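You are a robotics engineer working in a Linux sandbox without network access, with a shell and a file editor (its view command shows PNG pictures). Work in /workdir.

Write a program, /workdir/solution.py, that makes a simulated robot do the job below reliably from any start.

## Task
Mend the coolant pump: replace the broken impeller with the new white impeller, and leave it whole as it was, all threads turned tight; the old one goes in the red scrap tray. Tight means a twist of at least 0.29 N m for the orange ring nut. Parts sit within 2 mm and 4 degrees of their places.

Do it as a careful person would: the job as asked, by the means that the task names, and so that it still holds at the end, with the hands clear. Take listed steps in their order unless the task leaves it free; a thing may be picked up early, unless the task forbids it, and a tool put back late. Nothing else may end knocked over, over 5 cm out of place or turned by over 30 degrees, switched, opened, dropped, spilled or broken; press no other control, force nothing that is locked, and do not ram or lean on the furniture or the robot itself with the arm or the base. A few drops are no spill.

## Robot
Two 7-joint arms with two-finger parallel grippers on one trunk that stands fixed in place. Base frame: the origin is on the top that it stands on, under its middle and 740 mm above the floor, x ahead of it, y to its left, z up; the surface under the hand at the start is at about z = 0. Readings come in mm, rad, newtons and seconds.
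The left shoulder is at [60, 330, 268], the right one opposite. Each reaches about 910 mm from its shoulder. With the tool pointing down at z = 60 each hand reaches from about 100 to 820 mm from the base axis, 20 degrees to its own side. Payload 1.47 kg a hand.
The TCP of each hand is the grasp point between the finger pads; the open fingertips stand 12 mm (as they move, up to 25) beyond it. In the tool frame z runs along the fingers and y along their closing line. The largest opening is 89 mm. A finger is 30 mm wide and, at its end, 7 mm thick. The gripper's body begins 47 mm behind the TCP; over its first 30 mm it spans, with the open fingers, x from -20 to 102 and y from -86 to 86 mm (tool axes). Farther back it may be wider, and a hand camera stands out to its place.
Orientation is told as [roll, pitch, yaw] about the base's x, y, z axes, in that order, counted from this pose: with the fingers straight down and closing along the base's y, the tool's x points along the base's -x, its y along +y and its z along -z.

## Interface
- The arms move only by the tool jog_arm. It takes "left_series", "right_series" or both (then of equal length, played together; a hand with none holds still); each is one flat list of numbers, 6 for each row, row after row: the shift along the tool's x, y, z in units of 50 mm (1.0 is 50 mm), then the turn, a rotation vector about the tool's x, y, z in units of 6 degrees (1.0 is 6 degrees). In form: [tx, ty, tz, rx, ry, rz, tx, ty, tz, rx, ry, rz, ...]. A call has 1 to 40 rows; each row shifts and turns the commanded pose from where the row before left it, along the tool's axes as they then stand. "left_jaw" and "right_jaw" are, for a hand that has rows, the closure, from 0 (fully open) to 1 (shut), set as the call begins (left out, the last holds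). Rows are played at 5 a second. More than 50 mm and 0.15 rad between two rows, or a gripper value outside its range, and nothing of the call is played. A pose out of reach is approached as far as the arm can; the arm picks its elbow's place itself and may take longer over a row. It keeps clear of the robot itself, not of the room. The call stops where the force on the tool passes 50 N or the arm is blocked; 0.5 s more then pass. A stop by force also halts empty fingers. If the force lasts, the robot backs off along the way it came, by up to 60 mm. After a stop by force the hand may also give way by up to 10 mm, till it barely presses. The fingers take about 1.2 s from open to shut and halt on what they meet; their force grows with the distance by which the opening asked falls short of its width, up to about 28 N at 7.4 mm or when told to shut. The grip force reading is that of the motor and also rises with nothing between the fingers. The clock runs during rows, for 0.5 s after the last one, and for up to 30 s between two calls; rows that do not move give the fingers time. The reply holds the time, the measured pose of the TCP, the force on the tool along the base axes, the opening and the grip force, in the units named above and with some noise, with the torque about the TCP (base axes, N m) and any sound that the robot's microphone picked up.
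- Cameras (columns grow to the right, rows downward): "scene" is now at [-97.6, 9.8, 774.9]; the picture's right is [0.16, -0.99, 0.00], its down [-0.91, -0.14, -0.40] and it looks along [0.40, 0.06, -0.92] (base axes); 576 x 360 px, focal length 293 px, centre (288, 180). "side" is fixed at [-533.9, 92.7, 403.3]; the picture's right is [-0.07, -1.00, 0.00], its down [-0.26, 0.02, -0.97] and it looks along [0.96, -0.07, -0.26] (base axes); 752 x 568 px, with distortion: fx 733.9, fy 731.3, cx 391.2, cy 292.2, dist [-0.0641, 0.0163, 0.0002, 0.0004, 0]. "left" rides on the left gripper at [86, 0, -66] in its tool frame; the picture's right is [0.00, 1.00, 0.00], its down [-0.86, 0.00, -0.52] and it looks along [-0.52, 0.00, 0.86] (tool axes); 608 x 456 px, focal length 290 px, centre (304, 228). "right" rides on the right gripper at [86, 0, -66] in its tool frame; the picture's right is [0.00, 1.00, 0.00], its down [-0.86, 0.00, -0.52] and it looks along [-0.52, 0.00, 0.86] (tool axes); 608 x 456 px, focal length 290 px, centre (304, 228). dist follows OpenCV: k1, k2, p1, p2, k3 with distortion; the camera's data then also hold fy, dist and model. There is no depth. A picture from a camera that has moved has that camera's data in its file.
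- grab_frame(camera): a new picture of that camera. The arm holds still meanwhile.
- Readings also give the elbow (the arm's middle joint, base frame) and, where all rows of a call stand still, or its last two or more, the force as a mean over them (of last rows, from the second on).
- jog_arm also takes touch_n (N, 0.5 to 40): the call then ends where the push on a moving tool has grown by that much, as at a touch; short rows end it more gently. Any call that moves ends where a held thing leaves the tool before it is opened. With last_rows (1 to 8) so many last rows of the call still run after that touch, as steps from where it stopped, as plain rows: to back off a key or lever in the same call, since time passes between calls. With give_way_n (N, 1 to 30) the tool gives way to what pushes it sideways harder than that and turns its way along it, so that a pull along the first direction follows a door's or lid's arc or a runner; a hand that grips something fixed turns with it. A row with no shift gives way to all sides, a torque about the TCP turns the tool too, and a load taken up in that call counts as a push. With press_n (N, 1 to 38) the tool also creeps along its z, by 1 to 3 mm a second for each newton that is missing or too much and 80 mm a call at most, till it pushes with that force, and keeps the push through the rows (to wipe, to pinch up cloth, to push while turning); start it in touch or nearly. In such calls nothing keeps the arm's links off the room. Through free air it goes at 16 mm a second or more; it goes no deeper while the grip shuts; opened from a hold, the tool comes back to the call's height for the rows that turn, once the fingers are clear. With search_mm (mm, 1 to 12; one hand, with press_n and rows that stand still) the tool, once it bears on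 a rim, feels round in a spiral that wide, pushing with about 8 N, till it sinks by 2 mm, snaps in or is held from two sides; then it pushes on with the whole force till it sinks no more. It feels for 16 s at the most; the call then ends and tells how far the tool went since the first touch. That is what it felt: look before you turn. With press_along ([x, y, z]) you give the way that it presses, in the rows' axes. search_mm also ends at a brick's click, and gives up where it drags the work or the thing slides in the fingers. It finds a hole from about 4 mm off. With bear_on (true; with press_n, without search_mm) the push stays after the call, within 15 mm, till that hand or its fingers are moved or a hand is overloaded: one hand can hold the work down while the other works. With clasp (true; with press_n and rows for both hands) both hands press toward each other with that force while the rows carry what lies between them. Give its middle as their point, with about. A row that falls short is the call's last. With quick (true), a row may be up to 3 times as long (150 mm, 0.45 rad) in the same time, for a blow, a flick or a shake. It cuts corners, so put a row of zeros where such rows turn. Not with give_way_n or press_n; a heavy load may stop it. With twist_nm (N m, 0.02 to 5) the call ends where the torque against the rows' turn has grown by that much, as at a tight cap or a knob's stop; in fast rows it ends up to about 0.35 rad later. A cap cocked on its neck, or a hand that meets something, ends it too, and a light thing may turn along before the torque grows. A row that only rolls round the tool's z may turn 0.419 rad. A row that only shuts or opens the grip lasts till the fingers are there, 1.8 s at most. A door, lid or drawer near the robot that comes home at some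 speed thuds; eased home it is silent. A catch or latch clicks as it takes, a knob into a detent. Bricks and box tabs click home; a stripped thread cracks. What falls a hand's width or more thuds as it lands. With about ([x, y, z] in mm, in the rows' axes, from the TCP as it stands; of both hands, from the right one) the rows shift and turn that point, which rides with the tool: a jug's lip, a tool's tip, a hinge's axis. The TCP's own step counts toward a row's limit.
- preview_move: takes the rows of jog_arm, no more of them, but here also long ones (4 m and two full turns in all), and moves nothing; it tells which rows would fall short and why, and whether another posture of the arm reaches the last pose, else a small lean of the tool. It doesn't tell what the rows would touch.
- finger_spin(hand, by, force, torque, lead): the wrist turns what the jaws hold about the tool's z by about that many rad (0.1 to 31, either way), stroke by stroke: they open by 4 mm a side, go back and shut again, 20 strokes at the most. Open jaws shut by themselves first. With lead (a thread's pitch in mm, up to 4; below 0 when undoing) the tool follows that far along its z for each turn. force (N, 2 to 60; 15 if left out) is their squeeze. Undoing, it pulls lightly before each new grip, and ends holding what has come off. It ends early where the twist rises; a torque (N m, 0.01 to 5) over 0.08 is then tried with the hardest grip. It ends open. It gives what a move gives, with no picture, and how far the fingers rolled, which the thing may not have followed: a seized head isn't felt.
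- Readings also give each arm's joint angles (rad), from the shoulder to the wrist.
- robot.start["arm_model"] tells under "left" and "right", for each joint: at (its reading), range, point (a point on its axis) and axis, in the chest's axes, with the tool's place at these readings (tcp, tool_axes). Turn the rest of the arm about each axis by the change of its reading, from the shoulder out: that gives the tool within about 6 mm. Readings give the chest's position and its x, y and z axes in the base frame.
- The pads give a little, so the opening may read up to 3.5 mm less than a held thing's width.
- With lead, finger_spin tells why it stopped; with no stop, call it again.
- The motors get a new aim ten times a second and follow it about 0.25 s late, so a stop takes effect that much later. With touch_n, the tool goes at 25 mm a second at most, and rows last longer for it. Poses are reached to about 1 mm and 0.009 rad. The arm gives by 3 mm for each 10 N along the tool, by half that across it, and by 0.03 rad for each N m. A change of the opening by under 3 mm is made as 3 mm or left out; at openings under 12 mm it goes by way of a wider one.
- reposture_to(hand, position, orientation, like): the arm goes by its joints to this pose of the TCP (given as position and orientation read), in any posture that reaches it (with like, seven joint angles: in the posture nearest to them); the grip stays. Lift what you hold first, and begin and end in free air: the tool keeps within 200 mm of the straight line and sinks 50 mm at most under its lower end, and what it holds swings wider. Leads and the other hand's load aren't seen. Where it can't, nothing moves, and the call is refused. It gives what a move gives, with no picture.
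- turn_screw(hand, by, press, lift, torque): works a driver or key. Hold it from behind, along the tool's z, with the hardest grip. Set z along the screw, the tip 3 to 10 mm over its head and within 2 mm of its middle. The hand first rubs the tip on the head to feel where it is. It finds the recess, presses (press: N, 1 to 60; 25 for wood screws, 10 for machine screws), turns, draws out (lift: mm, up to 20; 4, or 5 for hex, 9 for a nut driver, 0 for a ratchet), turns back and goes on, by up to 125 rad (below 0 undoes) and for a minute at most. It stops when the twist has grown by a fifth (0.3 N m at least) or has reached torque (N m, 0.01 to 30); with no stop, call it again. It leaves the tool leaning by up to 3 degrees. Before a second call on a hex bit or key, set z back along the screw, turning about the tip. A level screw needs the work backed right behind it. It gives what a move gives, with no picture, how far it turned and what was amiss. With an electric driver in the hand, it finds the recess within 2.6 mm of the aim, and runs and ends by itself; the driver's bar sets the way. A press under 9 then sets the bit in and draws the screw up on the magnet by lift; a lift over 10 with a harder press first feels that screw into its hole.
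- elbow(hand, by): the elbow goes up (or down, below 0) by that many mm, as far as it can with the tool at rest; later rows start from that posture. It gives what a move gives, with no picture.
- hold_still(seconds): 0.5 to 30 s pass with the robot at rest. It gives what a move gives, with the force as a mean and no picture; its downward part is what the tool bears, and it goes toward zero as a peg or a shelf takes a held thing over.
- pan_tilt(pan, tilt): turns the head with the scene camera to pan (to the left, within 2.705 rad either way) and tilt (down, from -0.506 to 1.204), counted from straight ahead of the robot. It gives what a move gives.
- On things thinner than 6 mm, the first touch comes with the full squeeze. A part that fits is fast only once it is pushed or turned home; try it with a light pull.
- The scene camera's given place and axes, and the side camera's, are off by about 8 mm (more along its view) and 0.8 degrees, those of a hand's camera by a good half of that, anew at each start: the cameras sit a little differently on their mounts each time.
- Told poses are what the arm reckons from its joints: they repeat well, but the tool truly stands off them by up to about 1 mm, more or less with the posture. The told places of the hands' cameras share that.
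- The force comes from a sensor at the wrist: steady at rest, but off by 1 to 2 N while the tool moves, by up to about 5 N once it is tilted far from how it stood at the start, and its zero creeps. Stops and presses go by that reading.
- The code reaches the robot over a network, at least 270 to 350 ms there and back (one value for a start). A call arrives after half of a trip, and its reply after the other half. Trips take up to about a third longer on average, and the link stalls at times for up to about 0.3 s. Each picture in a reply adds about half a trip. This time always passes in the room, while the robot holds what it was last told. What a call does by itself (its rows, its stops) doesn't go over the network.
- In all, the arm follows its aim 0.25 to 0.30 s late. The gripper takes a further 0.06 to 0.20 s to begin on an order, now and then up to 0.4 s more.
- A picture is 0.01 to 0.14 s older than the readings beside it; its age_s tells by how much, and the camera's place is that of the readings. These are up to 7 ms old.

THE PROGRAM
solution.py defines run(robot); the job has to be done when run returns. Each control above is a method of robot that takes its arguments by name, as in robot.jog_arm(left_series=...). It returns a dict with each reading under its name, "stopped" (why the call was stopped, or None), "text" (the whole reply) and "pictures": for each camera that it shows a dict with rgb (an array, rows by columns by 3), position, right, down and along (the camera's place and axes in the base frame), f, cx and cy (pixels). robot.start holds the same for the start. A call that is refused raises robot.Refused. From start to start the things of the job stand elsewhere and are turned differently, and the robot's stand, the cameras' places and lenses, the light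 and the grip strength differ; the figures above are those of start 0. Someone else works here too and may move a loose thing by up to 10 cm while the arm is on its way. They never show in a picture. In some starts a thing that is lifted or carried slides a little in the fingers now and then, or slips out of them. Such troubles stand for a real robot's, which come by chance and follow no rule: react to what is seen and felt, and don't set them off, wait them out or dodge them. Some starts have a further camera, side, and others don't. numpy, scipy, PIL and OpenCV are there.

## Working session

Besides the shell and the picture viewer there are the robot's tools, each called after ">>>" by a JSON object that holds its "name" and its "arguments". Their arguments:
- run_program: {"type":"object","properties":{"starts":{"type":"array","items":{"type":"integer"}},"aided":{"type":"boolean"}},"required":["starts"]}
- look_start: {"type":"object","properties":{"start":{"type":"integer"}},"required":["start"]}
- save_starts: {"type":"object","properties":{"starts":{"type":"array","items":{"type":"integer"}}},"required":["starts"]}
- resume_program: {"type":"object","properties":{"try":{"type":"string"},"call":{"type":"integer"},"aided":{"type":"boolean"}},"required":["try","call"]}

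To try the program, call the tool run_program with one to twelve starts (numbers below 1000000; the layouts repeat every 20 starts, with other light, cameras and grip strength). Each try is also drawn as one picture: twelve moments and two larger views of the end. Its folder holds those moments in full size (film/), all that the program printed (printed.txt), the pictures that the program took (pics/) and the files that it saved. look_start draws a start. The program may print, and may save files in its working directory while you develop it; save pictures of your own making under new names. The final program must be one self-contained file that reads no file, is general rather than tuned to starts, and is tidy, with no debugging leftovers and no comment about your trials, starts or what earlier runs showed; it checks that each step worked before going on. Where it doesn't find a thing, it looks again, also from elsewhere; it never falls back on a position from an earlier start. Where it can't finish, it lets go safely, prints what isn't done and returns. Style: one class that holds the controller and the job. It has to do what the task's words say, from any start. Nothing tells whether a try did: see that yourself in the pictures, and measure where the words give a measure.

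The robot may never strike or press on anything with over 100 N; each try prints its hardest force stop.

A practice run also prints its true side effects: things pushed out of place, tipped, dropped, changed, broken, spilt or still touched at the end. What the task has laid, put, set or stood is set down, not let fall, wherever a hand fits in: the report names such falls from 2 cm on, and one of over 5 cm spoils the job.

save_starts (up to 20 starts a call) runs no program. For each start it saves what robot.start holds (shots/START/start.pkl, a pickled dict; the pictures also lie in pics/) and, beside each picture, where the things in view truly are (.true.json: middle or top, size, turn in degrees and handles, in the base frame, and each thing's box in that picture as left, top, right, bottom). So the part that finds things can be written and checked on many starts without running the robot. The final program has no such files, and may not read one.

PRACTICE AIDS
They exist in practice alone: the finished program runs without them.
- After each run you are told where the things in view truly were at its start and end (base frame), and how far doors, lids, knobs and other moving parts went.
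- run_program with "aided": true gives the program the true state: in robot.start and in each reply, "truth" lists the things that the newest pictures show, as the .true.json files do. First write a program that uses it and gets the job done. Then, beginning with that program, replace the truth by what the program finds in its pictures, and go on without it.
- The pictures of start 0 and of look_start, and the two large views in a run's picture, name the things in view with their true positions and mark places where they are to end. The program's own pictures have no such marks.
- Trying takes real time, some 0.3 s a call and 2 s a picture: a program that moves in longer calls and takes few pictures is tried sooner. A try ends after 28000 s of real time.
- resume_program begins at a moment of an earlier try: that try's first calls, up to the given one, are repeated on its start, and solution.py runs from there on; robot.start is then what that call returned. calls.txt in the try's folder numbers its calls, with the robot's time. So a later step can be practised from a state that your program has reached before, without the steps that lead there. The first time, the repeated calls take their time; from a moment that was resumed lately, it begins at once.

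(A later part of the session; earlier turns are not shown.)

```bash
cd /workdir; sed -n 760,1050p dev/main.py; cat dev/aid.py
```

```text
        """Spots on the free bench where something small stands out, the most striking first."""
        ticks = np.arange(-480, 481, 3.0)
        plane = self.pump + np.dstack([*np.meshgrid(ticks, ticks), np.full((len(ticks),) * 2, 22.0)])
        pixels = self.project(view, plane)
        image = self.sample(view.rgb, pixels)
        odd = np.linalg.norm(np.float32(image) - cv2.medianBlur(image, 31), axis=2)
        odd = np.minimum(odd, 40)
        score = cv2.blur(odd, (11, 11)) - 1.6 * (cv2.blur(odd, (27, 27)) * 729 - cv2.blur(odd, (19, 19)) * 361) / 368
        blocks = self.room_blocks() + self.robot_blocks()
        found = []
        peaks = (score == cv2.dilate(score, np.ones((15, 15)))) & (score > 1.5)
        for spot in plane[peaks][np.argsort(-score[peaks])]:
            line = np.c_[spot + np.outer(np.linspace(0, 0.4, 30), view.eye - spot), np.zeros(30)]
            if self.gap_to_blocks(line, blocks) > 8 and cv2.pointPolygonTest(self.mat, tuple(spot[:2]), True) > -160:
                found.append(spot * (1, 1, 0))
        return found

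    def spot(self, view, part, span=12):
        """Find a part standing near its last place; True and noted if it is there."""
        free = 0.7 if part.place != "pump" else 4
        score, *start = self.search(view, part, part.foot, [part.axis], (span, span, free))
        score, foot, axis = self.settle(view, part, np.r_[start[0][:2], part.foot[2]], UP,
                                        (3, 3, free, *[free * 0.012] * 3), start=start)
        if score > 0.35:
            part.foot, part.axis = foot, axis
        return score > 0.35

    def scan(self, view, part, centre, reach):
        """Look for a part anywhere on the bench round centre."""
        best = (0, None)
        part.foot = None
        blocks = self.room_blocks() + self.robot_blocks()
        for x, y in itertools.product(np.arange(-reach, reach + 1, 40), repeat=2):
            tile = np.array([centre[0] + x, centre[1] + y, 0])
            score, foot, _ = self.search(view, part, tile, [UP], (22, 22, 0))
            if score > best[0] and self.gap_to_blocks(np.r_[foot + UP, 5][None], blocks) > 0:
                best = (score, foot)
        if best[0] > 0.25:
            part.foot, part.axis, part.place = best[1], UP, "bench"
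            if self.spot(view, part, 3):
                return True
        part.foot = None
        return False

    def look_for(self, part, centre):
        """Search from above centre with the hand camera, then from the head."""
        for attempt in range(4):
            goals = np.array([(*centre[:2], 230, yaw, 0) for yaw in self.around(self.pose()[3])])
            self.travel(goals, 10, FULL_OPENING)
            if self.scan(self.photo(), part, centre, 160):
                return
        raise RuntimeError(f"the {part.name} was not found")

    def measure_load(self):
        """Look how the held part sits between the fingers."""
        part, view = self.held, self.photo()
        frame = view.tool_axes
        foot, axis = view.tcp + frame @ part.in_hand[0], frame @ part.in_hand[1]
        best = (-1,)
        for lean in np.radians(np.arange(-24, 25, 3)):
            turned = Rotation.from_rotvec(lean * frame[:, 1]).apply(axis)
            found = self.search(view, part, foot + part.pinch * (axis - turned), [turned], (7, 1, 9), frame)
            best = max(best, (found[0] - 0.15 * abs(lean), *found[1:]), key=lambda b: b[0])
        score, foot, axis = self.settle(view, part, *best[1:], (2, 0.7, 2, 0.005, 0.04, 0.005), frame)
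        if score > 0.3:
            part.in_hand = frame.T @ (foot - view.tcp), frame.T @ axis

    # ------------------------------------------------------------------ handling parts

    def grips(self, part, foot, yaw, leans=LEANS):
        """Tool poses that take a standing part, for all sides and several leans."""
        poses = np.array([(0, 0, 0, turn, lean) for turn in self.around(yaw) for lean in leans])
        beyond = (part.pinch - part.tips - 15 * np.abs(np.sin(poses[:, 4]))) / np.cos(poses[:, 4])
        reach = self.finger_length(part.width) - beyond
        poses[:, :3] = foot + part.pinch * UP - reach[:, None] * self.axes_of(poses)[:, :, 2]
        return poses

    def holding_at(self, foot, yaws):
        """Tool poses that stand the held part upright with its foot at a place."""
        offset, axis = self.held.in_hand
        poses = np.array([(0, 0, 0, yaw, np.arctan2(axis[0], -axis[2])) for yaw in yaws])
        poses[:, :3] = foot - self.axes_of(poses) @ offset
        return poses

    def reach_for(self, part, extra=None, turning=False):
        """Bring the open fingers round a part, following it if it has been moved."""
        for _ in range(6):
            last = part.foot
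            self.raise_elbow()
            goals = self.grips(part, last, self.pose()[3], LEANS[:1] if turning else LEANS)
            rise = max(part.height, 53 - last[2]) - part.tips + 14
            goal = self.travel(goals, rise, part.opening, extra)
            seen = self.spot(self.photo(), part)
            if seen and np.linalg.norm(part.foot - last) < 12:
                goal = self.near(goal + np.r_[part.foot - last, 0, 0])
                last = part.foot
                self.move(np.r_[goal[:2], self.pose()[2], goal[3:]])
                touched = self.move(goal, step=5, touch=6)
                seen = self.spot(self.photo(), part)
                if seen and not touched and np.linalg.norm(part.foot - last) < 4:
                    self.move(self.near(goal + np.r_[part.foot - last, 0, 0]))
                    return
                self.move(self.lifted(rise))
            if not seen:
                if part.place == "pump":
                    raise RuntimeError(f"the {part.name} is not seen in the pump")
                self.look_for(part, last)
        raise RuntimeError(f"the {part.name} could not be reached")

    def near(self, pose):
        """The same pose with its yaw counted as near to the present one as can be."""
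        turns = np.round((pose[3] - self.pose()[3]) / (2 * np.pi))
        return pose - (0, 0, 0, 2 * np.pi * turns, 0)

    def close_on(self, part):
        self.grip(0)
        if abs(self.read("grip_width") - part.width) > 4:
            self.grip(part.opening)
            raise RuntimeError(f"the fingers missed the {part.name}")
        tcp, axes = self.tool()
        part.in_hand = axes.T @ (part.foot - tcp) * (1, 0, 1), self.unit(axes.T @ part.axis * (1, 0, 1))

    def lift_out(self, part):
        self.held = part
        if self.move(self.lifted(20 if part.place == "pump" else 6), step=5, touch=12):
            self.release()
            raise RuntimeError(f"the {part.name} is stuck")
        part.place = "hand"
        self.move(self.lifted(max(CRUISE - self.pose()[2], 0)), step=25)

    def release(self):
        part, self.held = self.held, None
        tcp, axes = self.tool()
        part.foot, part.axis = tcp + axes @ part.in_hand[0], axes @ part.in_hand[1]
        self.grip(part.opening)

    def lower_onto(self, feet, rise):
        """Carry the held part over the handiest of some places and let it down until it touches.

        Returns that place and how far above it the part has come to rest.
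        """
        self.raise_elbow()
        goals = np.vstack([self.holding_at(foot, self.around(self.pose()[3])) for foot in feet])
        goal = self.travel(goals, rise)
        foot = min(feet, key=lambda foot: np.linalg.norm(self.holding_at(foot, [goal[3]])[0] - goal))
        self.measure_load()
        goal = self.holding_at(foot, [self.pose()[3]])[0]
        for _ in range(2):
            self.move(goal + (0, 0, rise, 0, 0))
        if not self.move(goal + (0, 0, 6, 0, 0), step=5, touch=3):
            self.move(goal - (0, 0, 4, 0, 0), step=2, touch=3)
        return foot, self.pose()[2] - goal[2]

    def free_spots(self, part):
        """Places on the mat with room for a part and for the hand round it, the best first."""
        low, high = self.mat.min(0), self.mat.max(0)
        spots = np.array([(x, y, 0) for x in np.arange(low[0], high[0], 15) for y in np.arange(low[1], high[1], 15)
                          if cv2.pointPolygonTest(self.mat, (x, y), True) > part.radius + 8])
        balls = np.c_[spots + UP, np.zeros(len(spots))][:, None]
        room = self.gap_to_blocks(balls, self.room_blocks())
        own = self.gap_to_blocks(balls, self.robot_blocks())
        from_pump = np.linalg.norm(spots - self.pump, axis=1)
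        from_base = np.linalg.norm(spots[:, :2] - self.model[self.hand]["point"][0][:2], axis=1)
        merit = (np.minimum(room, 70) + np.minimum(own, 130) + np.minimum(from_pump, 150) - 0.15 * from_pump
                 - np.maximum(np.abs(from_base - 420) - 130, 0))
        chosen = []
        for i in np.argsort(-merit):
            if room[i] > part.radius + 22 and all(np.linalg.norm(spots[i] - spot) > 50 for spot in chosen):
                chosen.append(spots[i])
        return chosen[:5]

    def put(self, part, place):
        """Set the held part down on the bench, in the tray or in the pump, and check the result."""
        feet = self.free_spots(part) if place == "bench" else [self.destination(part, place)]
        rim = {"bench": 20, "tray": 38, "pump": COVER["seat"] + COVER["height"] if part is self.nut else 118}[place]
        rise = rim + 10 - feet[0][2]
        foot, high = self.lower_onto(feet, rise)
        if abs(high) > 2.5:
            self.move(self.lifted(rise - high), step=10)
            raise RuntimeError(f"the {part.name} did not come to rest where it should")
        self.release()
        part.place, part.foot, part.axis = place, foot, UP
        self.move(self.lifted(part.height - part.tips + 10), step=15)
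        if not self.spot(self.photo(), part):
            raise RuntimeError(f"the {part.name} is not seen where it was put")
        self.move(self.lifted(max(CRUISE - self.pose()[2], 0)))

    def bring(self, part, place):
        if self.held is not part:
            extra = None
            if place != "bench":
                other = HANDS[self.hand == "left"]
                cost = self.effort(self.hand, part, place)
                if cost > 7 and self.effort(other, part, place) < cost - 4:
                    self.use(other)
                onward = dict(zip(LEANS, self.ease(self.hand, part, self.destination(part, place))))
                extra = lambda goal: onward[goal[4]]
            self.reach_for(part, extra)
            self.close_on(part)
            self.lift_out(part)
        self.put(part, place)

    # ------------------------------------------------------------------ the thread

    def free_turn(self, height):
        """The range of yaw through which the hand can turn over the pump from where it stands."""
        here = self.pose()
        self.wrist = here[3]
        ends = []
        for way in (-1, 1):
            path = np.tile(np.r_[self.pump[:2], height, here[3], 0], (24, 1))
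            path[:, 3] += way * 0.2 * np.arange(24)
            cost = self.strain(self.hand, self.read("joint angles"), path[None], NUT["opening"], self.pump)[0]
            count = int(np.logical_and.accumulate(np.isfinite(cost)).sum()) - 1
            while count > 1 and not self.allowed(path[:count]):
                count -= 2
            ends.append(path[max(count - 1, 0), 3])
        if ends[1] - ends[0] < 1.2:
            raise RuntimeError("no room to turn the hand over the pump")
        return ends

    def roll(self, angle, pitch=0.0, guard=None):
        """Turn the hand about the upright, counter-clockwise and upwards along a thread if positive."""
        count = max(int(np.ceil(abs(angle) / 0.3)), 1)
        row = np.array([0, 0, -angle / (2 * np.pi) * pitch / 50, 0, 0, -np.degrees(angle) / 6]) / count
        stopped = self.play(np.tile(row, (count, 1)), guard=guard)
        aim = self.wrist + angle
        self.wrist = aim - (aim - self.pose()[3]) % (2 * np.pi) if stopped and angle > 0 else aim
        if stopped and angle < 0:
            self.wrist = aim + (self.pose()[3] - aim + 0.1) % (2 * np.pi) - 0.1
        return stopped

    def regrip_nut(self, yaw):
        """Open, turn back and take the nut again."""
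        self.grip(self.nut.opening)
        self.roll(yaw - self.wrist)
        self.move(self.grips(self.nut, self.nut.foot, self.pose()[3], [0])[10])
        self.close_on(self.nut)

    def unscrew(self):
        nut = self.nut
        self.reach_for(nut, turning=True)
        low, high = self.free_turn(self.pose()[2])
        for _ in range(int(40 / (high - low))):
            self.regrip_nut(low)
            self.roll(high - low, PITCH)
            nut.foot = np.r_[self.pump[:2], nut.foot[2] + (high - low) / (2 * np.pi) * PITCH]
            if nut.foot[2] > nut.seat + 5.5 and not self.move(self.lifted(5), step=2, touch=5):
                self.lift_out(nut)
                return
        raise RuntimeError("the ring nut does not come off")

    def screw_on(self):
        nut = self.nut
        self.reach_for(nut, turning=True)
        low, high = self.free_turn(self.pose()[2])
        nut.foot = np.r_[self.pump[:2], nut.foot[2]]
        for _ in range(int(40 / (high - low))):
            self.regrip_nut(high)
            seated = self.roll(low - high, PITCH, {"twist_nm": 0.15})
            nut.foot = nut.foot - (high - self.wrist) / (2 * np.pi) * PITCH * UP
            if seated:
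                break
        else:
            raise RuntimeError("the ring nut does not come home")
        self.regrip_nut((low + high) / 2 + 0.5)
        self.state = self.robot.finger_spin(hand=self.hand, by=2.0, lead=PITCH, force=28, torque=TIGHT)
        print(self.state["text"][-300:])
        self.grip(nut.opening)
        self.move(self.lifted(35), step=15)
        self.spot(self.photo(), nut)

    # ------------------------------------------------------------------ the job

    def mend(self):
        self.survey()
        self.use(min(HANDS, key=lambda hand: 2 * self.ease(hand, self.nut, self.nut.foot)[0]
                     + self.effort(hand, self.old, "tray") + min(self.effort(hand, self.new, "pump"), 12)))
        self.unscrew()
        self.bring(self.nut, "bench")
        self.bring(self.cover, "bench")
        self.bring(self.old, "tray")
        self.bring(self.new, "pump")
        self.bring(self.cover, "pump")
        self.bring(self.nut, "pump")
        self.screw_on()
        self.stow()


def run(robot):
    PumpRepair(robot).mend()


import pickle, time, traceback
TRUE = {"ring nut": "orange ring nut", "inlet cover": "grey inlet cover", "broken impeller": "broken impeller", "new impeller": "white impeller"}
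np.set_printoptions(precision=2, suppress=True, linewidth=220)


class Spy:
    def __init__(s, robot):
        s.r = robot; s.start = robot.start; s.Refused = robot.Refused; s.n = 0; s.truth = {}; s.job = None; s.note(robot.start); s.t = 0
    def note(s, r):
        s.fresh = {o["name"]: o for o in r.get("truth") or [] if "centre" in o}
        s.truth.update(s.fresh)
    def __getattr__(s, name):
        def call(**k):
            s.n += 1
            try:
                r = getattr(s.r, name)(**k)
            except s.r.Refused as e:
                print(f"   #{s.n} {name} REFUSED {e}"); raise
            s.t = r.get("time", s.t)
            if name == "grab_frame": s.note(r); s.picture = r["pictures"][k["camera"]]
            ex = [x for x in r["text"].split("\n") if not x.startswith(("time", "left_", "right_", "chest", "head", "left joints", "right joints", "taken", "every row"))]
            if name in ("reposture_to", "elbow", "finger_spin"):
                h = k["hand"]; print(f"   #{s.n} {name} t={s.t} {h} p={r[h + '_position']} q={r[h + '_joint angles']}")
            if ex and not (len(ex) == 1 and "as much as was asked" in ex[0]): print(f"   #{s.n} {name}: {' / '.join(ex)[:260]}")
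            return r
        return call


class Aided(PumpRepair):
    shots = []
    def say(s, *a): print(f"#{s.robot.n} t={s.robot.t:.0f}", *a)
    def photo(s, camera=None):
        v = super().photo(camera); p = dict(s.robot.picture); p["rgb"] = cv2.imencode(".png", p["rgb"])[1]
        s.shots.append(dict(n=s.robot.n, picture=p, camera=camera or s.hand, state={k: x for k, x in s.state.items() if k not in ("pictures", "truth")}, truth=dict(s.robot.fresh),
                            mount=dict(s.mount), by=[f.name for f in traceback.extract_stack()[-5:-1]], pump=s.pump, held=s.held and (s.held.name, s.held.in_hand),
                            parts={p.name: (p.foot, p.axis, p.place) for p in s.parts}))
        return v
    def true(s, part):
        o = s.robot.fresh.get(TRUE[part.name]); return o and (np.array(o["centre"]), o["tilt"])
    def off(s, part, foot, axis):
        t = s.true(part)
        return t and f"err {foot + axis * part.height / 2 - t[0]} true {t[0]} tilt {np.degrees(np.arccos(min(1, axis[2]))):.1f}/{t[1]}"
    def leads(s, view):
        own = super().leads(view); t = s.robot.truth.get("white impeller")
        if not t or not USE_TRUTH: return own
        t = np.r_[t["centre"][:2], 0.]; s.say("leads", [(l - t)[:2].round().tolist() for l in own[:4]]); return [t]
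    def calibrate(s):
        super().calibrate(); t = s.robot.truth.get("orange ring nut"); s.say("mount", s.mount[s.hand][:3], s.mount[s.hand][3:] * 1000, "pump", s.pump, t and t["centre"])
    def settle(s, view, shape, *a, **k):
        r = super().settle(view, shape, *a, **k); s.say(traceback.extract_stack()[-2].name, shape.name, f"score {r[0]:.2f}", r[1], s.off(shape, *r[1:])); return r
    def spot(s, view, part, *a):
        last = part.foot; ok = super().spot(view, part, *a); t = s.true(part)
        if USE_TRUTH and t and t[1] < 5:
            foot = t[0] - UP * part.height / 2
            if not ok or np.linalg.norm(part.foot - foot) > 2.5:
                s.say("TRUTH USED", part.name, foot, "moved by", np.linalg.norm(foot - last).round()); part.foot, part.axis = foot, UP; return True
        return ok
    def travel(s, *a, **k):
        g = super().travel(*a, **k); s.say("travel", s.hand, g[:3].round(), np.degrees(g[3:]).round(), "q", s.read("joint angles")); return g
    def free_turn(s, *a):
        w = super().free_turn(*a); s.say("window", np.degrees(w).round()); return w
    def roll(s, angle, pitch=0.0, guard=None):
        r = super().roll(angle, pitch, guard)
        if pitch: s.say(f"roll {angle:.2f} stop={r} p", s.read("position"), "F", s.read("contact_force"), "T", s.read("torque")[2], "w", s.read("grip_width"))
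        return r
    def lower_onto(s, *a):
        r = super().lower_onto(*a); s.say("lowered", r[0], f"high {r[1]:.1f} F", s.read("contact_force")); return r
    def close_on(s, part):
        super().close_on(part)
        if part is not s.nut or part.place != "pump": s.say("closed", part.name, s.read("grip_width"), part.in_hand[0], "F", s.read("contact_force"))


def run(robot):
    job = Aided(Spy(robot))
    try:
        job.mend()
    except Exception:
        print(traceback.format_exc()[-900:])
        if job.hand:
            for k in range(2):
                job.photo("scene"); job.photo(job.hand); print("TRUTH", [(o["name"][:9], o["centre"], o["tilt"]) for o in job.robot.truth.values()]); job.state = job.robot.hold_still(seconds=2)
    finally:
        pickle.dump(job.shots, open("shots.pkl", "wb")); print("cpu", time.process_time())
```

```bash
cd /workdir; cat runs/011_start1/printed.txt | cut -c1-220; ls runs/011_start1 runs/011_start1/film; ls -la --time-style=full-iso runs/011_start1 runs/011_start3
```

```text
   #1 reposture_to t=3.6 left p=[475.8, 209.6, 871.0] q=[1.216, -0.281, -0.723, 0.955, 0.066, 1.096, -0.024]
   #2 reposture_to t=7.4 right p=[475.6, -209.8, 871.0] q=[1.243, -0.283, -0.737, 0.948, 0.054, 1.103, -0.019]
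#4 t=9 leads [[-346.0, -307.0], [-361.0, -160.0], [-352.0, -256.0], [-16.0, 17.0]]
   #5 reposture_to t=15.4 left p=[149.5, -3.0, 340.6] q=[1.276, -0.452, 0.026, 2.15, 0.01, 1.443, -0.007]
#7 t=18 travel left [149.   2. 190.] [105.   0.] q [ 1.25 -0.43  0.05  2.49  0.02  1.08 -0.02]
#10 t=18 window [-55. 266.]
#19 t=34 mount [-5.25  1.56  9.3 ] [-12.06   2.19   4.  ] pump [155.49 -13.9    0.  ] [156.0, -14.0, 120.0]
#21 t=40 travel left [155. -14. 136.] [195.   0.] q [ 1.03 -0.31  0.26  2.54  0.1   0.9   1.48]
#22 t=40 spot ring nut score 0.86 [156.11 -13.72 111.54] err [0.23 0.22 0.54] true [156. -14. 120.] tilt 0.8/0
#25 t=45 spot ring nut score 0.83 [156.31 -13.59 110.83] err [ 0.35  0.34 -0.17] true [156. -14. 120.] tilt 0.5/0
#28 t=47 window [-406.  -96.]
#33 t=61 roll 5.40 stop=False p [155.8 -13.6 137.4] F [-0.5  0.8  0.9] T 0.02 w 58.0
#38 t=76 roll 5.40 stop=False p [155.7 -13.7 139.4] F [ 4.  -0.3  0.1] T -0.04 w 57.5
#43 t=90 roll 5.40 stop=False p [155.6 -13.5 140.6] F [ 3.3 -0.8  0.4] T -0.05 w 56.8
#48 t=104 roll 5.40 stop=False p [155.5 -13.5 142.8] F [-0.1 -0.1  0.5] T 0.0 w 57.5
#53 t=116 travel left [ 182. -159.   26.] [-126.   -0.] q [ 0.94  0.39  0.39  2.11 -0.23  0.67  2.42]
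#54 t=116 measure_load ring nut score 0.83 [ 182.3  -159.73   29.73] err [ 0.34  0.36 -0.27] true [ 182. -160.   39.] tilt 0.7/1
#58 t=124 lowered [ 181.88 -159.19    0.  ] high -0.4 F [0.1 0.  1. ]
#61 t=127 spot ring nut score 0.88 [ 182.01 -159.61    0.2 ] err [0.02 0.4  0.2 ] true [ 182. -160.    9.] tilt 0.1/0
#64 t=132 travel left [155. -14. 151.] [-157.    0.] q [ 0.91 -0.37  0.37  2.48  0.15  1.01  1.59]
#65 t=132 spot inlet cover score 0.87 [154.41 -14.55 115.67] err [-0.77 -0.13  1.15] true [156. -14. 135.] tilt 2.6/0
#68 t=138 spot inlet cover score 0.73 [156.08 -13.93 113.7 ] err [-0.09 -0.06 -0.81] true [156. -14. 135.] tilt 0.6/0
#70 t=142 closed inlet cover 22.3 [-0.49  0.   36.  ] F [ 0.  -0.5  0.2]
#74 t=150 travel left [302.  -9.  36.] [-96.  -0.] q [ 0.57  0.12  0.37  2.44 -0.07  0.59  2.46]
#75 t=150 measure_load inlet cover score 0.64 [300.91 -12.65  27.37] err [ 0.02 -2.2  -2.13] true [301. -10.  50.] tilt 1.1/1
#79 t=158 lowered [301.88  -9.19   0.  ] high -2.3 F [ 0.2 -0.1  0.9]
#82 t=162 spot inlet cover score 0.70 [302.29  -7.68  -0.9 ] err [ 0.29 -0.53 -1.4 ] true [302.  -7.  21.] tilt 0.4/0
#85 t=169 travel left [155. -14. 146.] [-127.    0.] q [ 0.78 -0.35  0.5   2.51  0.2   0.96  2.07]
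#86 t=169 spot broken impeller score 0.57 [155.56 -14.31  84.38] err [-0.19 -0.05 -0.13] true [156. -14. 111.] tilt 0.8/0
#89 t=173 spot broken impeller score 0.50 [155.48 -14.37  83.49] err [-0.44 -0.2  -1.01] true [156. -14. 111.] tilt 0.4/0
#91 t=177 closed broken impeller 12.9 [ 0.29 -0.   61.81] F [ 0.2 -0.1  0.8]
#95 t=185 travel left [314. 147.  66.] [-126.    1.] q [ 0.57 -0.34  0.06  2.76  0.02  0.72  1.55]
#96 t=185 measure_load broken impeller score 0.70 [313.72 147.    49.22] err [0.93 0.6  1.64] true [314. 148.  74.] tilt 4.4/1
#100 t=193 lowered [314.51 148.02   4.  ] high 2.5 F [ 0.2 -0.2  0.9]
#103 t=197 spot broken impeller score 0.62 [315.01 149.13   3.87] err [ 0.02  0.13 -0.63] true [315. 149.  31.] tilt 0.0/0
#107 t=212 travel left [169.  95.  62.] [-427.    0.] q [ 1.95 -0.76 -0.94  2.9  -0.77  0.93 -2.6 ]
#108 t=212 spot new impeller score 0.19 [164.49 105.94  -0.07] err [ 2.53 -5.02 -0.57] true [162. 111.  27.] tilt 0.1/0
#108 t=212 TRUTH USED new impeller [162.  111.    0.5] moved by 17.0
#110 t=214 travel left [162. 111.  62.] [-66.   0.] q [ 1.9  -0.85 -0.91  2.95 -0.8   0.97 -2.59]
#111 t=214 spot new impeller score 0.64 [162.14 112.04   1.11] err [0.15 0.99 0.61] true [162. 111.  27.] tilt 0.1/0
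#114 t=218 spot new impeller score 0.58 [161.98 112.15   0.6 ] err [-0.04  1.2   0.1 ] true [162. 111.  27.] tilt 0.1/0
#116 t=222 closed new impeller 12.9 [ 0.83 -0.   61.5 ] F [ 0.1 -0.2  0.3]
#120 t=233 travel left [156. -13. 146.] [84. -0.] q [ 1.55 -0.35 -0.23  2.5  -0.1   0.98 -0.31]
#121 t=233 measure_load new impeller score 0.63 [155.42 -11.38 127.  ] err [ 0.22  0.77 -0.51] true [155. -13. 154.] tilt 1.7/0
#124 t=238 lowered [155.49 -13.9   84.  ] high 17.1 F [-0.1 -0.4  0. ]
Traceback (most recent call last):
  File "solution.py", line 1129, in run
    job.mend()
    ~~~~~~~~^^
  File "solution.py", line 1042, in mend
    self.bring(self.new, "pump")
    ~~~~~~~~~~^^^^^^^^^^^^^^^^^^
  File "solution.py", line 960, in bring
    self.put(part, place)
    ~~~~~~~~^^^^^^^^^^^^^
  File "solution.py", line 939, in put
    raise RuntimeError(f"the {part.name} did not come to rest where it should")
RuntimeError: the new impeller did not come to rest where it should

TRUTH [('white imp', [156.0, -15.0, 155.0], 1), ('grey inle', [302.0, -7.0, 21.0], 0), ('orange ri', [182.0, -160.0, 9.0], 0), ('leaflet', [562.0, 28.0, 133.0], 0), ('red scrap', [311.0, 141.0, 15.0], 0), ('broken im', [
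TRUTH [('white imp', [156.0, -15.0, 155.0], 1), ('grey inle', [302.0, -7.0, 21.0], 0), ('orange ri', [182.0, -160.0, 9.0], 0), ('leaflet', [562.0, 28.0, 133.0], 0), ('red scrap', [311.0, 141.0, 15.0], 0), ('broken im', [
cpu 15.051185432
runs/011_start1:
calls.txt
film
film.png
pics
printed.txt
shots.pkl
solution.py

runs/011_start1/film:
00_0s.png
01_15s.png
02_36s.png
03_53s.png
04_76s.png
05_96s.png
06_116s.png
07_138s.png
08_162s.png
09_191s.png
10_235s.png
11_248s.png
runs/011_start1:
total 11172
drwxr-xr-x  4 agent agent     4096 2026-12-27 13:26:50.951827998 +0000 .
drwxr-xr-x 13 agent agent     4096 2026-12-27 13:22:22.391840059 +0000 ..
-rw-r--r--  1 agent agent     2628 1970-01-01 00:00:00.000000000 +0000 calls.txt
drwxr-xr-x  2 agent agent     4096 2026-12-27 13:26:50.943827999 +0000 film
-rw-r--r--  1 agent agent  1296384 1970-01-01 00:00:00.000000000 +0000 film.png
drwxr-xr-x  2 agent agent     4096 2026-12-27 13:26:26.995359591 +0000 pics
-rw-r--r--  1 agent agent     5404 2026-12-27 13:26:28.955828986 +0000 printed.txt
-rw-r--r--  1 agent agent 10049341 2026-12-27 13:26:28.955828986 +0000 shots.pkl
-rw-r--r--  1 agent agent    60933 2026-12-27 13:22:22.396818290 +0000 solution.py

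runs/011_start3:
total 7664
drwxr-xr-x  4 agent agent    4096 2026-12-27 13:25:33.379831482 +0000 .
drwxr-xr-x 13 agent agent    4096 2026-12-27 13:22:22.391840059 +0000 ..
-rw-r--r--  1 agent agent    1689 1970-01-01 00:00:00.000000000 +0000 calls.txt
drwxr-xr-x  2 agent agent    4096 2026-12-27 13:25:33.367831482 +0000 film
-rw-r--r--  1 agent agent 1220784 1970-01-01 00:00:00.000000000 +0000 film.png
drwxr-xr-x  2 agent agent    4096 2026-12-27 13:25:11.914918321 +0000 pics
-rw-r--r--  1 agent agent    3432 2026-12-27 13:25:14.372000067 +0000 printed.txt
-rw-r--r--  1 agent agent 6536707 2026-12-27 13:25:14.372000067 +0000 shots.pkl
-rw-r--r--  1 agent agent   60933 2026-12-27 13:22:22.229847555 +0000 solution.py
```

View /workdir/runs/011_start1/film.png

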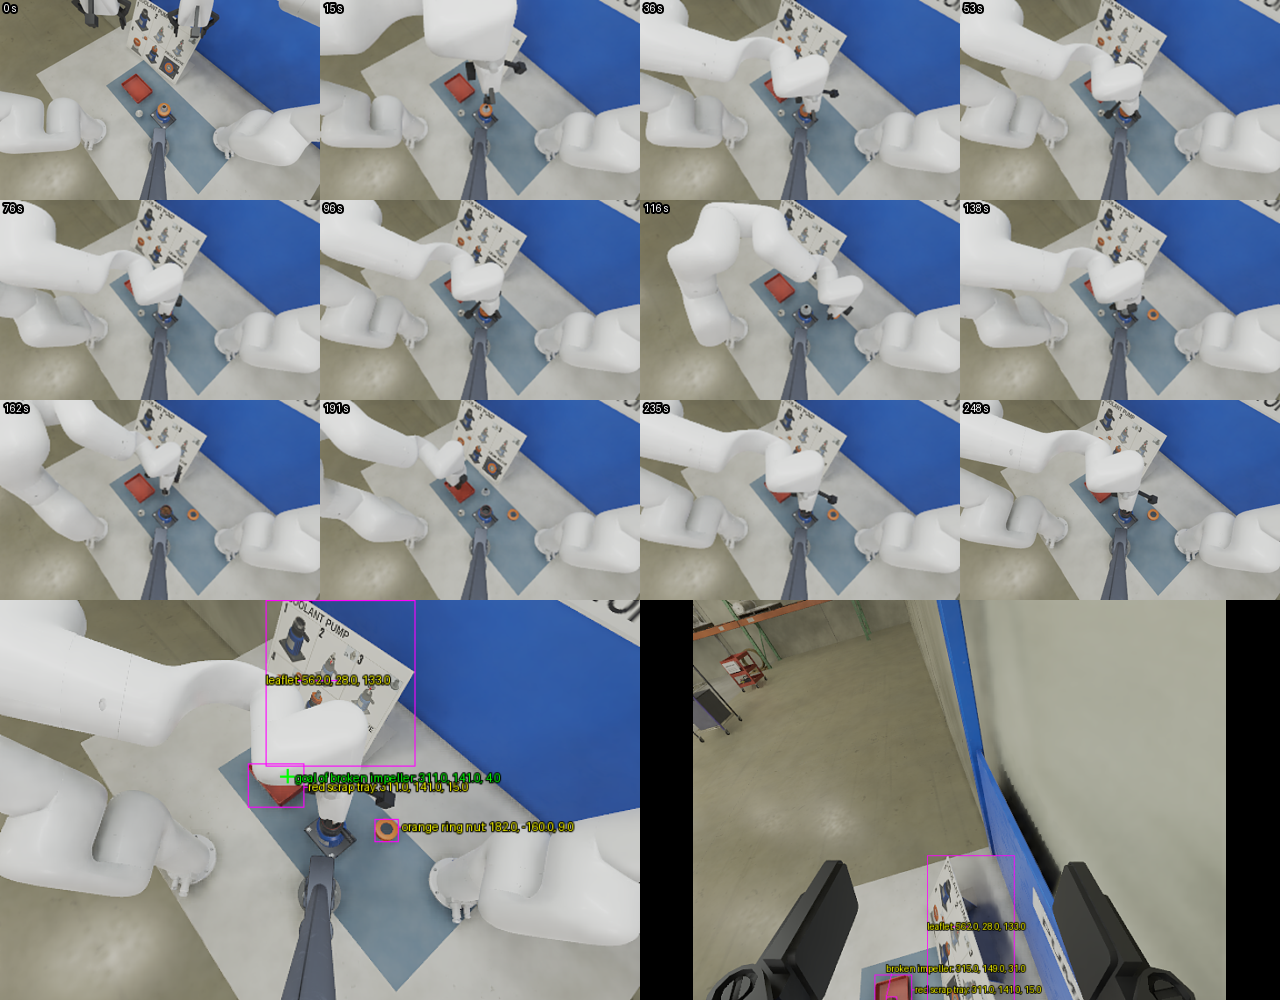

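```bash
cd /workdir; cat runs/011_start3/printed.txt | cut -c1-200; cat dev/fit0.py; cat /tmp/g1.py; cat dev/lib.py dev/mont.py; ls shots/0 shots/0/pics; cat shots/0/pics/*scene.true.json | head -c 2500
```

```text
   #1 reposture_to t=3.7 left p=[475.3, 209.0, 871.3] q=[1.232, -0.278, -0.735, 0.942, 0.063, 1.107, -0.021]
   #2 reposture_to t=7.7 right p=[475.3, -209.9, 871.2] q=[1.269, -0.29, -0.744, 0.946, 0.03, 1.103, -0.012]
#4 t=9 leads [[-1.0, 2.0], [110.0, -202.0], [-154.0, 77.0], [-202.0, -157.0]]
   #5 reposture_to t=15.5 right p=[174.5, -4.6, 340.8] q=[1.197, -0.45, 0.028, 2.149, 0.01, 1.445, -0.005]
#7 t=18 travel right [176.  -2. 190.] [-110.    0.] q [ 1.18 -0.39  0.05  2.47  0.02  1.07 -0.01]
#10 t=18 window [-270.   51.]
#19 t=34 mount [-1.93 -1.35 -1.82] [6.37 0.21 2.89] pump [169.5   -0.28   0.  ] [170.0, 0.0, 120.0]
#21 t=39 travel right [169.  -0. 136.] [-110.    0.] q [ 1.18 -0.33  0.07  2.57  0.03  0.9  -0.  ]
#22 t=39 spot ring nut score 0.83 [169.63  -0.35 110.58] err [-0.46 -0.34 -0.42] true [170.   0. 120.] tilt 0.6/0
#25 t=43 spot ring nut score 0.82 [169.33  -0.25 110.53] err [-0.72 -0.2  -0.47] true [170.   0. 120.] tilt 0.4/0
#28 t=45 window [-270.   50.]
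#33 t=58 roll 5.60 stop=False p [169.6  -0.2 138.4] F [ 0.8 -0.1  2.4] T -0.05 w 57.9
#38 t=73 roll 5.60 stop=False p [169.3   0.1 140. ] F [0.4 2.8 1.6] T -0.04 w 57.6
#43 t=87 roll 5.60 stop=False p [169.5   0.2 140.7] F [0.1 1.  0.1] T -0.01 w 57.3
#48 t=102 roll 5.60 stop=False p [169.1  -0.8 142.3] F [-0.2  0.  -0.3] T 0.0 w 57.9
#53 t=114 travel right [291.  91.  25.] [-9. -0.] q [ 1.38  0.32 -0.31  2.2   0.16  0.64 -2.03]
#54 t=114 measure_load ring nut score 0.80 [292.04  89.05  29.24] err [-0.01  0.02 -1.76] true [292.  89.  40.] tilt 0.0/1
#58 t=122 lowered [291.95  90.65   0.  ] high -1.1 F [ 0.  -0.1  0.3]
#61 t=125 spot ring nut score 0.91 [291.04  90.16  -0.6 ] err [-0.96  0.14 -0.6 ] true [292.  90.   9.] tilt 0.2/0
#64 t=134 travel right [169.  -0. 151.] [-99.   0.] q [ 1.3  -0.38 -0.05  2.51 -0.02  1.   -0.14]
#65 t=134 spot inlet cover score 0.86 [169.38  -1.96 114.02] err [-0.63 -1.21 -0.5 ] true [170.   0. 135.] tilt 2.1/0
#68 t=139 spot inlet cover score 0.66 [168.94   0.12 113.69] err [-1.   -0.16 -0.81] true [170.   0. 135.] tilt 0.8/0
#70 t=143 closed inlet cover 22.5 [-0.19 -0.   36.41] F [ 2.2 -0.2  0.3]
#74 t=151 travel right [292. -89.  36.] [-99.  -1.] q [ 1.17 -0.14 -0.38  2.72 -0.12  0.56 -0.52]
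#75 t=151 measure_load inlet cover score 0.72 [291.15 -95.83  24.96] err [-1.02 -5.39 -5.54] true [292. -91.  51.] tilt 1.6/1
#79 t=159 lowered [291.95 -89.35   0.  ] high -3.7 F [ 0.3  0.2 -0.3]
Traceback (most recent call last):
  File "solution.py", line 1129, in run
    job.mend()
    ~~~~~~~~^^
  File "solution.py", line 1040, in mend
    self.bring(self.cover, "bench")
    ~~~~~~~~~~^^^^^^^^^^^^^^^^^^^^^
  File "solution.py", line 960, in bring
    self.put(part, place)
    ~~~~~~~~^^^^^^^^^^^^^
  File "solution.py", line 939, in put
    raise RuntimeError(f"the {part.name} did not come to rest where it should")
RuntimeError: the inlet cover did not come to rest where it should

TRUTH [('white imp', [195.0, -133.0, 27.0], 0), ('grey inle', [292.0, -84.0, 56.0], 3), ('orange ri', [292.0, 90.0, 9.0], 0), ('leaflet', [450.0, 357.0, 133.0], 0), ('red scrap', [170.0, 220.0, 15.0],
TRUTH [('white imp', [195.0, -133.0, 27.0], 0), ('grey inle', [292.0, -84.0, 56.0], 3), ('orange ri', [292.0, 90.0, 9.0], 0), ('leaflet', [450.0, 357.0, 133.0], 0), ('red scrap', [170.0, 220.0, 15.0],
cpu 9.938820611
import sys; sys.path.insert(0,'/workdir/dev')
from lib import *
from scipy.ndimage import map_coordinates
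MOUNT=np.array([[0,1,0],[-.8564,0,-.5163],[-.5163,0,.8564]]).T
def load(f,w=89):
    r=pickle.load(open(f'/workdir/runs/{f[:3]}_start0/{f[4:]}.pkl','rb'))
    h=list(r['pictures'])[0]; p=r['pictures'][h]
    T=np.c_[p['right'],p['down'],p['along']]@MOUNT.T
    im=cv2.GaussianBlur(np.sqrt(p['rgb'].astype(np.float32)/255),(0,0),0.8)
    return dict(name=f,rgb=p['rgb'],pos=p['position'],R=np.c_[p['right'],p['down'],p['along']],f=p['f'],c=np.array([p['cx'],p['cy']])-0.5,
      gx=cv2.Sobel(im,-1,1,0)/8,gy=cv2.Sobel(im,-1,0,1)/8,tcp=p['position']-T@[86.3,0,-66.3],T=T,w=w,truth={o['name']:o for o in r['truth'] if 'centre' in o})
def cam(v,off): return v['pos']+v['R']@off[:3], v['R']@Rot.from_rotvec(off[3:6]).as_matrix()
def proj(v,off,P):
    e,R=cam(v,off); q=(P-e)@R; return v['c']+v['f']*q[...,:2]/q[...,2:]
def raster(polys):
    m=np.zeros((800,240),np.uint8)
    for p in polys: cv2.fillPoly(m,[np.round(np.array(p)*4+[0,100]).astype(np.int32)],1)
    return cv2.erode(m,np.ones((3,3),np.uint8))
def outline(shape,foot,axis,eye,n=60):
    d=eye-foot; b1=d-axis*(d@axis); dist=np.linalg.norm(b1); b1/=dist; b2=np.cross(axis,b1)
    P=[];T=[]
    a=np.linspace(0,2*np.pi,n,endpoint=False)
    for r,z in shape['rims']:
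        P.append(np.c_[r*np.cos(a),r*np.sin(a),np.full(n,z)]);T.append(np.c_[-np.sin(a),np.cos(a),0*a])
    for r,z0,z1 in shape['sides']:
        ph=np.arccos(min(1,r/dist)); z=np.linspace(z0,z1,10)
        for s in(-1,1):
            P.append(np.c_[0*z+r*np.cos(ph),0*z+s*r*np.sin(ph),z]);T.append(np.c_[0*z,0*z,0*z+1])
    P=np.vstack(P);T=np.vstack(T);B=np.array([b1,b2,axis])
    return foot+P@B,T@B,P,B@d
def seen(shape,L,eye):
    d=eye-L; d/=np.linalg.norm(d,axis=1)[:,None]
    S=L[:,None]+d[:,None]*np.arange(1,70,1.)[None,:,None]
    r=np.clip(np.hypot(S[...,0],S[...,1])*4+.5,0,239).astype(int); z=np.clip(S[...,2]*4+100.5,0,799).astype(int)
    return ~shape['mask'][z,r].any(1)
def fingers(v,off):
    m=np.zeros(v['rgb'].shape[:2],np.uint8); w=v['w']/2; tip=np.interp(v['w'],[0,30,58,89],[25,24.5,21,13])
    for s in(-1,1):
        for boxes in ([(16,w,w+8,tip,tip-20),(16,w,w+13,tip-20,tip-45)],[(18,w+3,w+26,tip-38,tip-55),(20,w+6,w+45,tip-70,tip-80)]):
            C=np.array([[x,s*y,z] for hx,y0,y1,z0,z1 in boxes for x in(-hx,hx) for y in(y0,y1) for z in(z0,z1)])
            cv2.fillConvexPoly(m,cv2.convexHull(proj(v,off,v['tcp']+C@v['T'].T).astype(np.int32)),1)
    return cv2.dilate(m,np.ones((5,5),np.uint8))
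def match(v,u,nrm,k):
    s=np.arange(-k,k+.01,.5); S=(u[:,None]+nrm[:,None]*s[None,:,None]).astype(np.float32)
    gx=cv2.remap(v['gx'],S[...,0],S[...,1],cv2.INTER_LINEAR);gy=cv2.remap(v['gy'],S[...,0],S[...,1],cv2.INTER_LINEAR)
    gn=((gx*nrm[:,None,:1]+gy*nrm[:,None,1:])**2).sum(2); g2=(gx**2+gy**2).sum(2)
    g=np.sqrt(gn); agree=gn/(g2+1e-9)
    pk=(g[:,1:-1]>=g[:,:-2])&(g[:,1:-1]>g[:,2:])&(agree[:,1:-1]>.8)
    sc=pk*np.sqrt(g[:,1:-1])*np.exp(-.5*(s[1:-1]/k*1.5)**2); j=sc.argmax(1)+1; i=np.arange(len(u))
    a,b,c=g[i,j-1],g[i,j],g[i,j+1]
    return s[j]+.25*(a-c)/np.minimum(a-2*b+c,-1e-9)*(sc.max(1)>0), (sc.max(1)>0)*np.minimum(1,b/.02)
def solve(x,sig,scene,ks=(12,8,6,4,3,2.5,2,2)):
    x0=x.copy()
    for k in ks:
        obs=[]
        for v,off,shape,foot,axis in scene(x):
            P,T,L,e=outline(shape,foot,axis,cam(v,off)[0]); u=proj(v,off,P); t=proj(v,off,P+T*.2)-u; t/=np.linalg.norm(t,axis=1)[:,None]; n=t[:,::-1]*[1,-1]
            ok=seen(shape,L,e)&(u>4).all(1)&(u<[603,451]).all(1); ui=np.clip(u.astype(int),0,[607,455]); ok&=fingers(v,off)[ui[:,1],ui[:,0]]==0
            d,w=match(v,u,n,k); obs.append((u+n*d[:,None],n,w*ok,ok,u))
        def res(x): return np.concatenate([((proj(v,off,outline(sh,f,a,cam(v,off)[0])[0])-o[0])*o[1]).sum(1) for (v,off,sh,f,a),o in zip(scene(x),obs)])
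        r=res(x); J=np.array([(res(x+np.eye(len(x))[i]*sig[i]*1e-3)-r)*1e3 for i in range(len(x))]).T; w0=np.concatenate([o[2] for o in obs]); dx=np.zeros(len(x))
        for it in range(6):
            w=w0/(1+((r+J@dx)/(k/4))**2)
            H=J.T@(J*w[:,None])+np.eye(len(x)); dx=-np.linalg.solve(H,J.T@(w*r)+(x-x0)/sig)
        x=x+dx*sig
    print('rms',np.sqrt((w*(r+J@dx)**2).sum()/w.sum()))
    return x,np.sqrt(np.diag(np.linalg.inv(H)))*sig,obs
def draw(items,obs,cols=4,Z=480):
    L=[]
    for (v,*_),(m,n,w,ok,u) in zip(items,obs):
        c=u.mean(0); r=np.abs(u-c).max()+14; s=Z/2/r
        im=cv2.warpAffine((255*(v['rgb'][:,:,::-1]/255.)**.7).astype(np.uint8),np.array([[s,0,Z/2-s*c[0]],[0,s,Z/2-s*c[1]]]),(Z,Z),flags=cv2.INTER_CUBIC)
        for a,b,ww in zip(u[ok],m[ok],w[ok]):
            cv2.circle(im,tuple(np.round((a-c)*s+Z/2).astype(int).tolist()),1,(0,255,0) if ww>0.3 and np.linalg.norm(a-b)<.8 else (0,0,255),-1)
        L.append(cv2.putText(im,v['name'],(4,16),0,.55,(0,255,255),1))
    while len(L)%cols: L.append(np.zeros_like(L[0]))
    cv2.imwrite('/tmp/b.png',np.vstack([np.hstack(L[i:i+cols]) for i in range(0,len(L),cols)]))
Z=np.array([0,0,1.])
import sys; sys.path.insert(0,'/workdir/dev')
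from fit0 import *
V=[load('003/'+f,w) for f,w in (('p0',89),('p1',89),('p2',57),('p3',71))]; C=[load(f,75) for f in('004/c0','004/c1','008/c3')]; H=[load(f,45) for f in ('005/h0','005/i0')]
for v in V+C+H: print(v['name'],v['tcp'],v['w'],[(k[:6],o['centre'],o['yaw']) for k,o in v['truth'].items() if k[0] in 'og'])
nut=[(26,0),(28.5,0),(28.5,18),(16.5,18),(16.5,13),(26,13)]
cov=[(0,3),(24.5,3),(24.5,10),(10.5,10),(10.5,33),(11.4,36),(10,44),(0,44)]
mk=raster([nut,cov]); mc=raster([cov])
def scene(x):
    g=x[9:]
    sh=dict(mask=mk,rims=[(g[0],g[1]),(g[2],18),(g[3],18),(g[4],44)],sides=[])
    sc=dict(mask=mc,rims=[(g[5],g[6]),(g[4],44)],sides=[])
    so=dict(mask=mc*0,rims=[(g[7],g[8]),(g[9],g[8])],sides=[])
    return [(v,x[:6],sh,x[6:9],Z) for v in V[:4]]+[(v,x[:6],sc,x[6:9],Z) for v in C[:1]]+[(v,x[:6],so,x[6:9],Z) for v in H]
x=np.r_[-5.5,0,0,0,0,0,226,57,111, 28,0,28.5,16.5,8,24.5,10,22,7,23.5]
sig=np.r_[4,4,4,.008,.008,.008,2,2,.3,[.01]*10]
x,s,obs=solve(x,sig,scene,(16,12,8,6,4))
sig[9:]=1
x,s,obs=solve(x,sig,scene,(4,3,2.5,2,2)); np.set_printoptions(precision=3,suppress=True,linewidth=200); print(x);print(s); draw(scene(x),obs)
import numpy as np, cv2, pickle
from scipy.spatial.transform import Rotation as Rot
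R0=np.diag([-1.,1.,-1.])
def rot(yaw,pitch=0,roll=0): return Rot.from_euler('xyz',[roll,pitch,yaw],degrees=True).as_matrix()@R0
class B:
    def __init__(s,robot):
        s.r=robot; s.last=robot.start; s.n=0
    def pose(s,h):
        return np.array(s.last[h+'_position']),Rot.from_euler('xyz',s.last[h+'_orientation']).as_matrix()@R0
    def show(s,h,tag=''):
        l=s.last
        print(tag,'t',l['time'],'p',l[h+'_position'],'o',l[h+'_orientation'],'F',l[h+'_contact_force'],'T',l[h+'_torque'],'w',l[h+'_grip_width'],l[h+'_grip_force'],'q',l[h+'_joint angles'],'stop',l['stopped'],list(l.get('pictures',{})))
        ex=[x for x in l['text'].split('\n') if not x.startswith(('time','left_','right_','chest','head','left joints','right joints'))]
        if ex: print('     ',ex)
    def rows(s,p,R,p1,R1,step=30,ang=0.12,turn=None):
        rv=Rot.from_matrix(R1@R.T).as_rotvec()
        n=int(max(1,np.ceil(np.linalg.norm(p1-p)/step),np.ceil(np.linalg.norm(rv)/ang)))
        out=[];Rc=R
        for i in range(n):
            out+=list(Rc.T@((p1-p)/n)/50)+list(Rc.T@(rv/n)/np.radians(6))
            Rc=Rot.from_rotvec(rv/n).as_matrix()@Rc
        return [float(x) for x in out]
    def go(s,h,p1,R1=None,step=30,ang=0.12,jaw=None,hold=0,tag='go',**kw):
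        p,R=s.pose(h); p1=np.array(p1,float)
        if R1 is None: R1=R
        rows=s.rows(p,R,p1,R1,step,ang)+[0.]*6*hold
        while rows:
            a={h+'_series':rows[:240]}; rows=rows[240:]
            if jaw is not None: a[h+'_jaw']=jaw
            s.last=s.r.jog_arm(**a,**kw); 
            if s.last['stopped']: break
        s.show(h,tag)
        return s.last
    def jaw(s,h,j,n=1):
        s.last=s.r.jog_arm(**{h+'_series':[0.]*6*n,h+'_jaw':j}); s.show(h,'jaw %.2f'%j)
    def call(s,name,h,**kw):
        s.last=getattr(s.r,name)(**kw); s.show(h,name)
    def pic(s,c,name):
        r=s.r.grab_frame(camera=c); p=r['pictures'][c]
        cv2.imwrite(name+'.png',p['rgb'][:,:,::-1])
        pickle.dump(r,open(name+'.pkl','wb'))
        return p
    def truth(s,name,r=None):
        t=(r or s.r.start)['truth']
        t=t['things'] if isinstance(t,dict) else t
        return [o for o in t if o['name']==name and 'centre' in o][0]
    def T(s,name,c='side'):
        r=s.r.grab_frame(camera=c); cv2.imwrite(name+'.png',r['pictures'][c]['rgb'][:,:,::-1]); pickle.dump(r,open(name+'.pkl','wb'))
        print('   TRUTH',[(o['name'][:8],o['centre'],o['yaw'],o['tilt']) for o in r['truth'] if 'centre' in o and o['name'][:3] not in('lea','red')])
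def fk(model,q,chest=(0,0,268.)):
    R=np.eye(3);t=np.zeros(3);pts=[];axs=[]
    for a,p,d in zip(np.array(model['axis']),np.array(model['point']),np.array(q)-np.array(model['at'])):
        pts.append(R@p+t+chest);axs.append(R@a)
        Q=Rot.from_rotvec(a/np.linalg.norm(a)*d).as_matrix(); t=t+R@(p-Q@p); R=R@Q
    return R@np.array(model['tcp'])+t+chest, R@np.array(model['tool_axes']).T, np.array(pts), np.array(axs)
def orient(R): return [float(x) for x in Rot.from_matrix(R@R0).as_euler('xyz')]
def tilt(yaw,t): return rot(yaw)@Rot.from_euler('y',t,degrees=True).as_matrix()
import cv2,numpy as np,sys
def mont(files,cols=3,out='/tmp/b.png',size=(608,456)):
    L=[]
    for f in files:
        crop=None
        if ':' in f: f,c=f.split(':'); crop=[int(x) for x in c.split(',')]
        im=cv2.imread(f if f.endswith('.png') else f+'.png')
        if crop: im=im[crop[1]:crop[3],crop[0]:crop[2]]
        im=cv2.resize(im,size,interpolation=cv2.INTER_CUBIC)
        L.append(cv2.putText(im,f[-22:],(4,16),0,0.55,(0,255,255),1))
    while len(L)%cols: L.append(np.zeros_like(L[0]))
    cv2.imwrite(out,np.vstack([np.hstack(L[i:i+cols]) for i in range(0,len(L),cols)]))
if __name__=='__main__': mont(sys.argv[2:],int(sys.argv[1]))
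shots/0:
pics
start.pkl

shots/0/pics:
000_left.json
000_left.png
000_left.true.json
000_right.json
000_right.png
000_right.true.json
000_scene.json
000_scene.png
000_scene.true.json
000_side.json
000_side.png
000_side.true.json
{"time_s": 0.0, "things": [{"name": "white impeller", "centre": [103.0, -179.0, 27.0], "size": [38.0, 38.0, 53.0], "yaw": -156.0, "tilt": 0, "foot_top_z": [0.0, 53.0], "box": [367, 229, 383, 244]}, {"name": "grey inlet cover", "centre": [226.0, 57.0, 135.0], "size": [49.0, 49.0, 41.0], "yaw": -135.0, "tilt": 0, "foot_top_z": [114.0, 155.0], "box": [287, 155, 300, 169]}, {"name": "orange ring nut", "centre": [226.0, 57.0, 120.0], "size": [58.0, 58.0, 18.0], "yaw": -135.0, "tilt": 0, "foot_top_z": [111.0, 129.0], "box": [282, 153, 305, 177]}, {"name": "red scrap tray", "top": [382.0, 212.0, 4.0], "size": [140.0, 100.0], "yaw": -135.0}, {"name": "leaflet", "centre": [591.0, 56.0, 133.0], "size": [420.0, 193.0, 265.0], "yaw": -139.0, "tilt": 0, "foot_top_z": [0.0, 265.0], "box": [255, 0, 386, 144]}, {"name": "red scrap tray", "centre": [382.0, 212.0, 15.0], "size": [150.0, 110.0, 30.0], "yaw": -135.0, "tilt": 0, "foot_top_z": [0.0, 30.0], "box": [224, 102, 279, 156]}]}
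```

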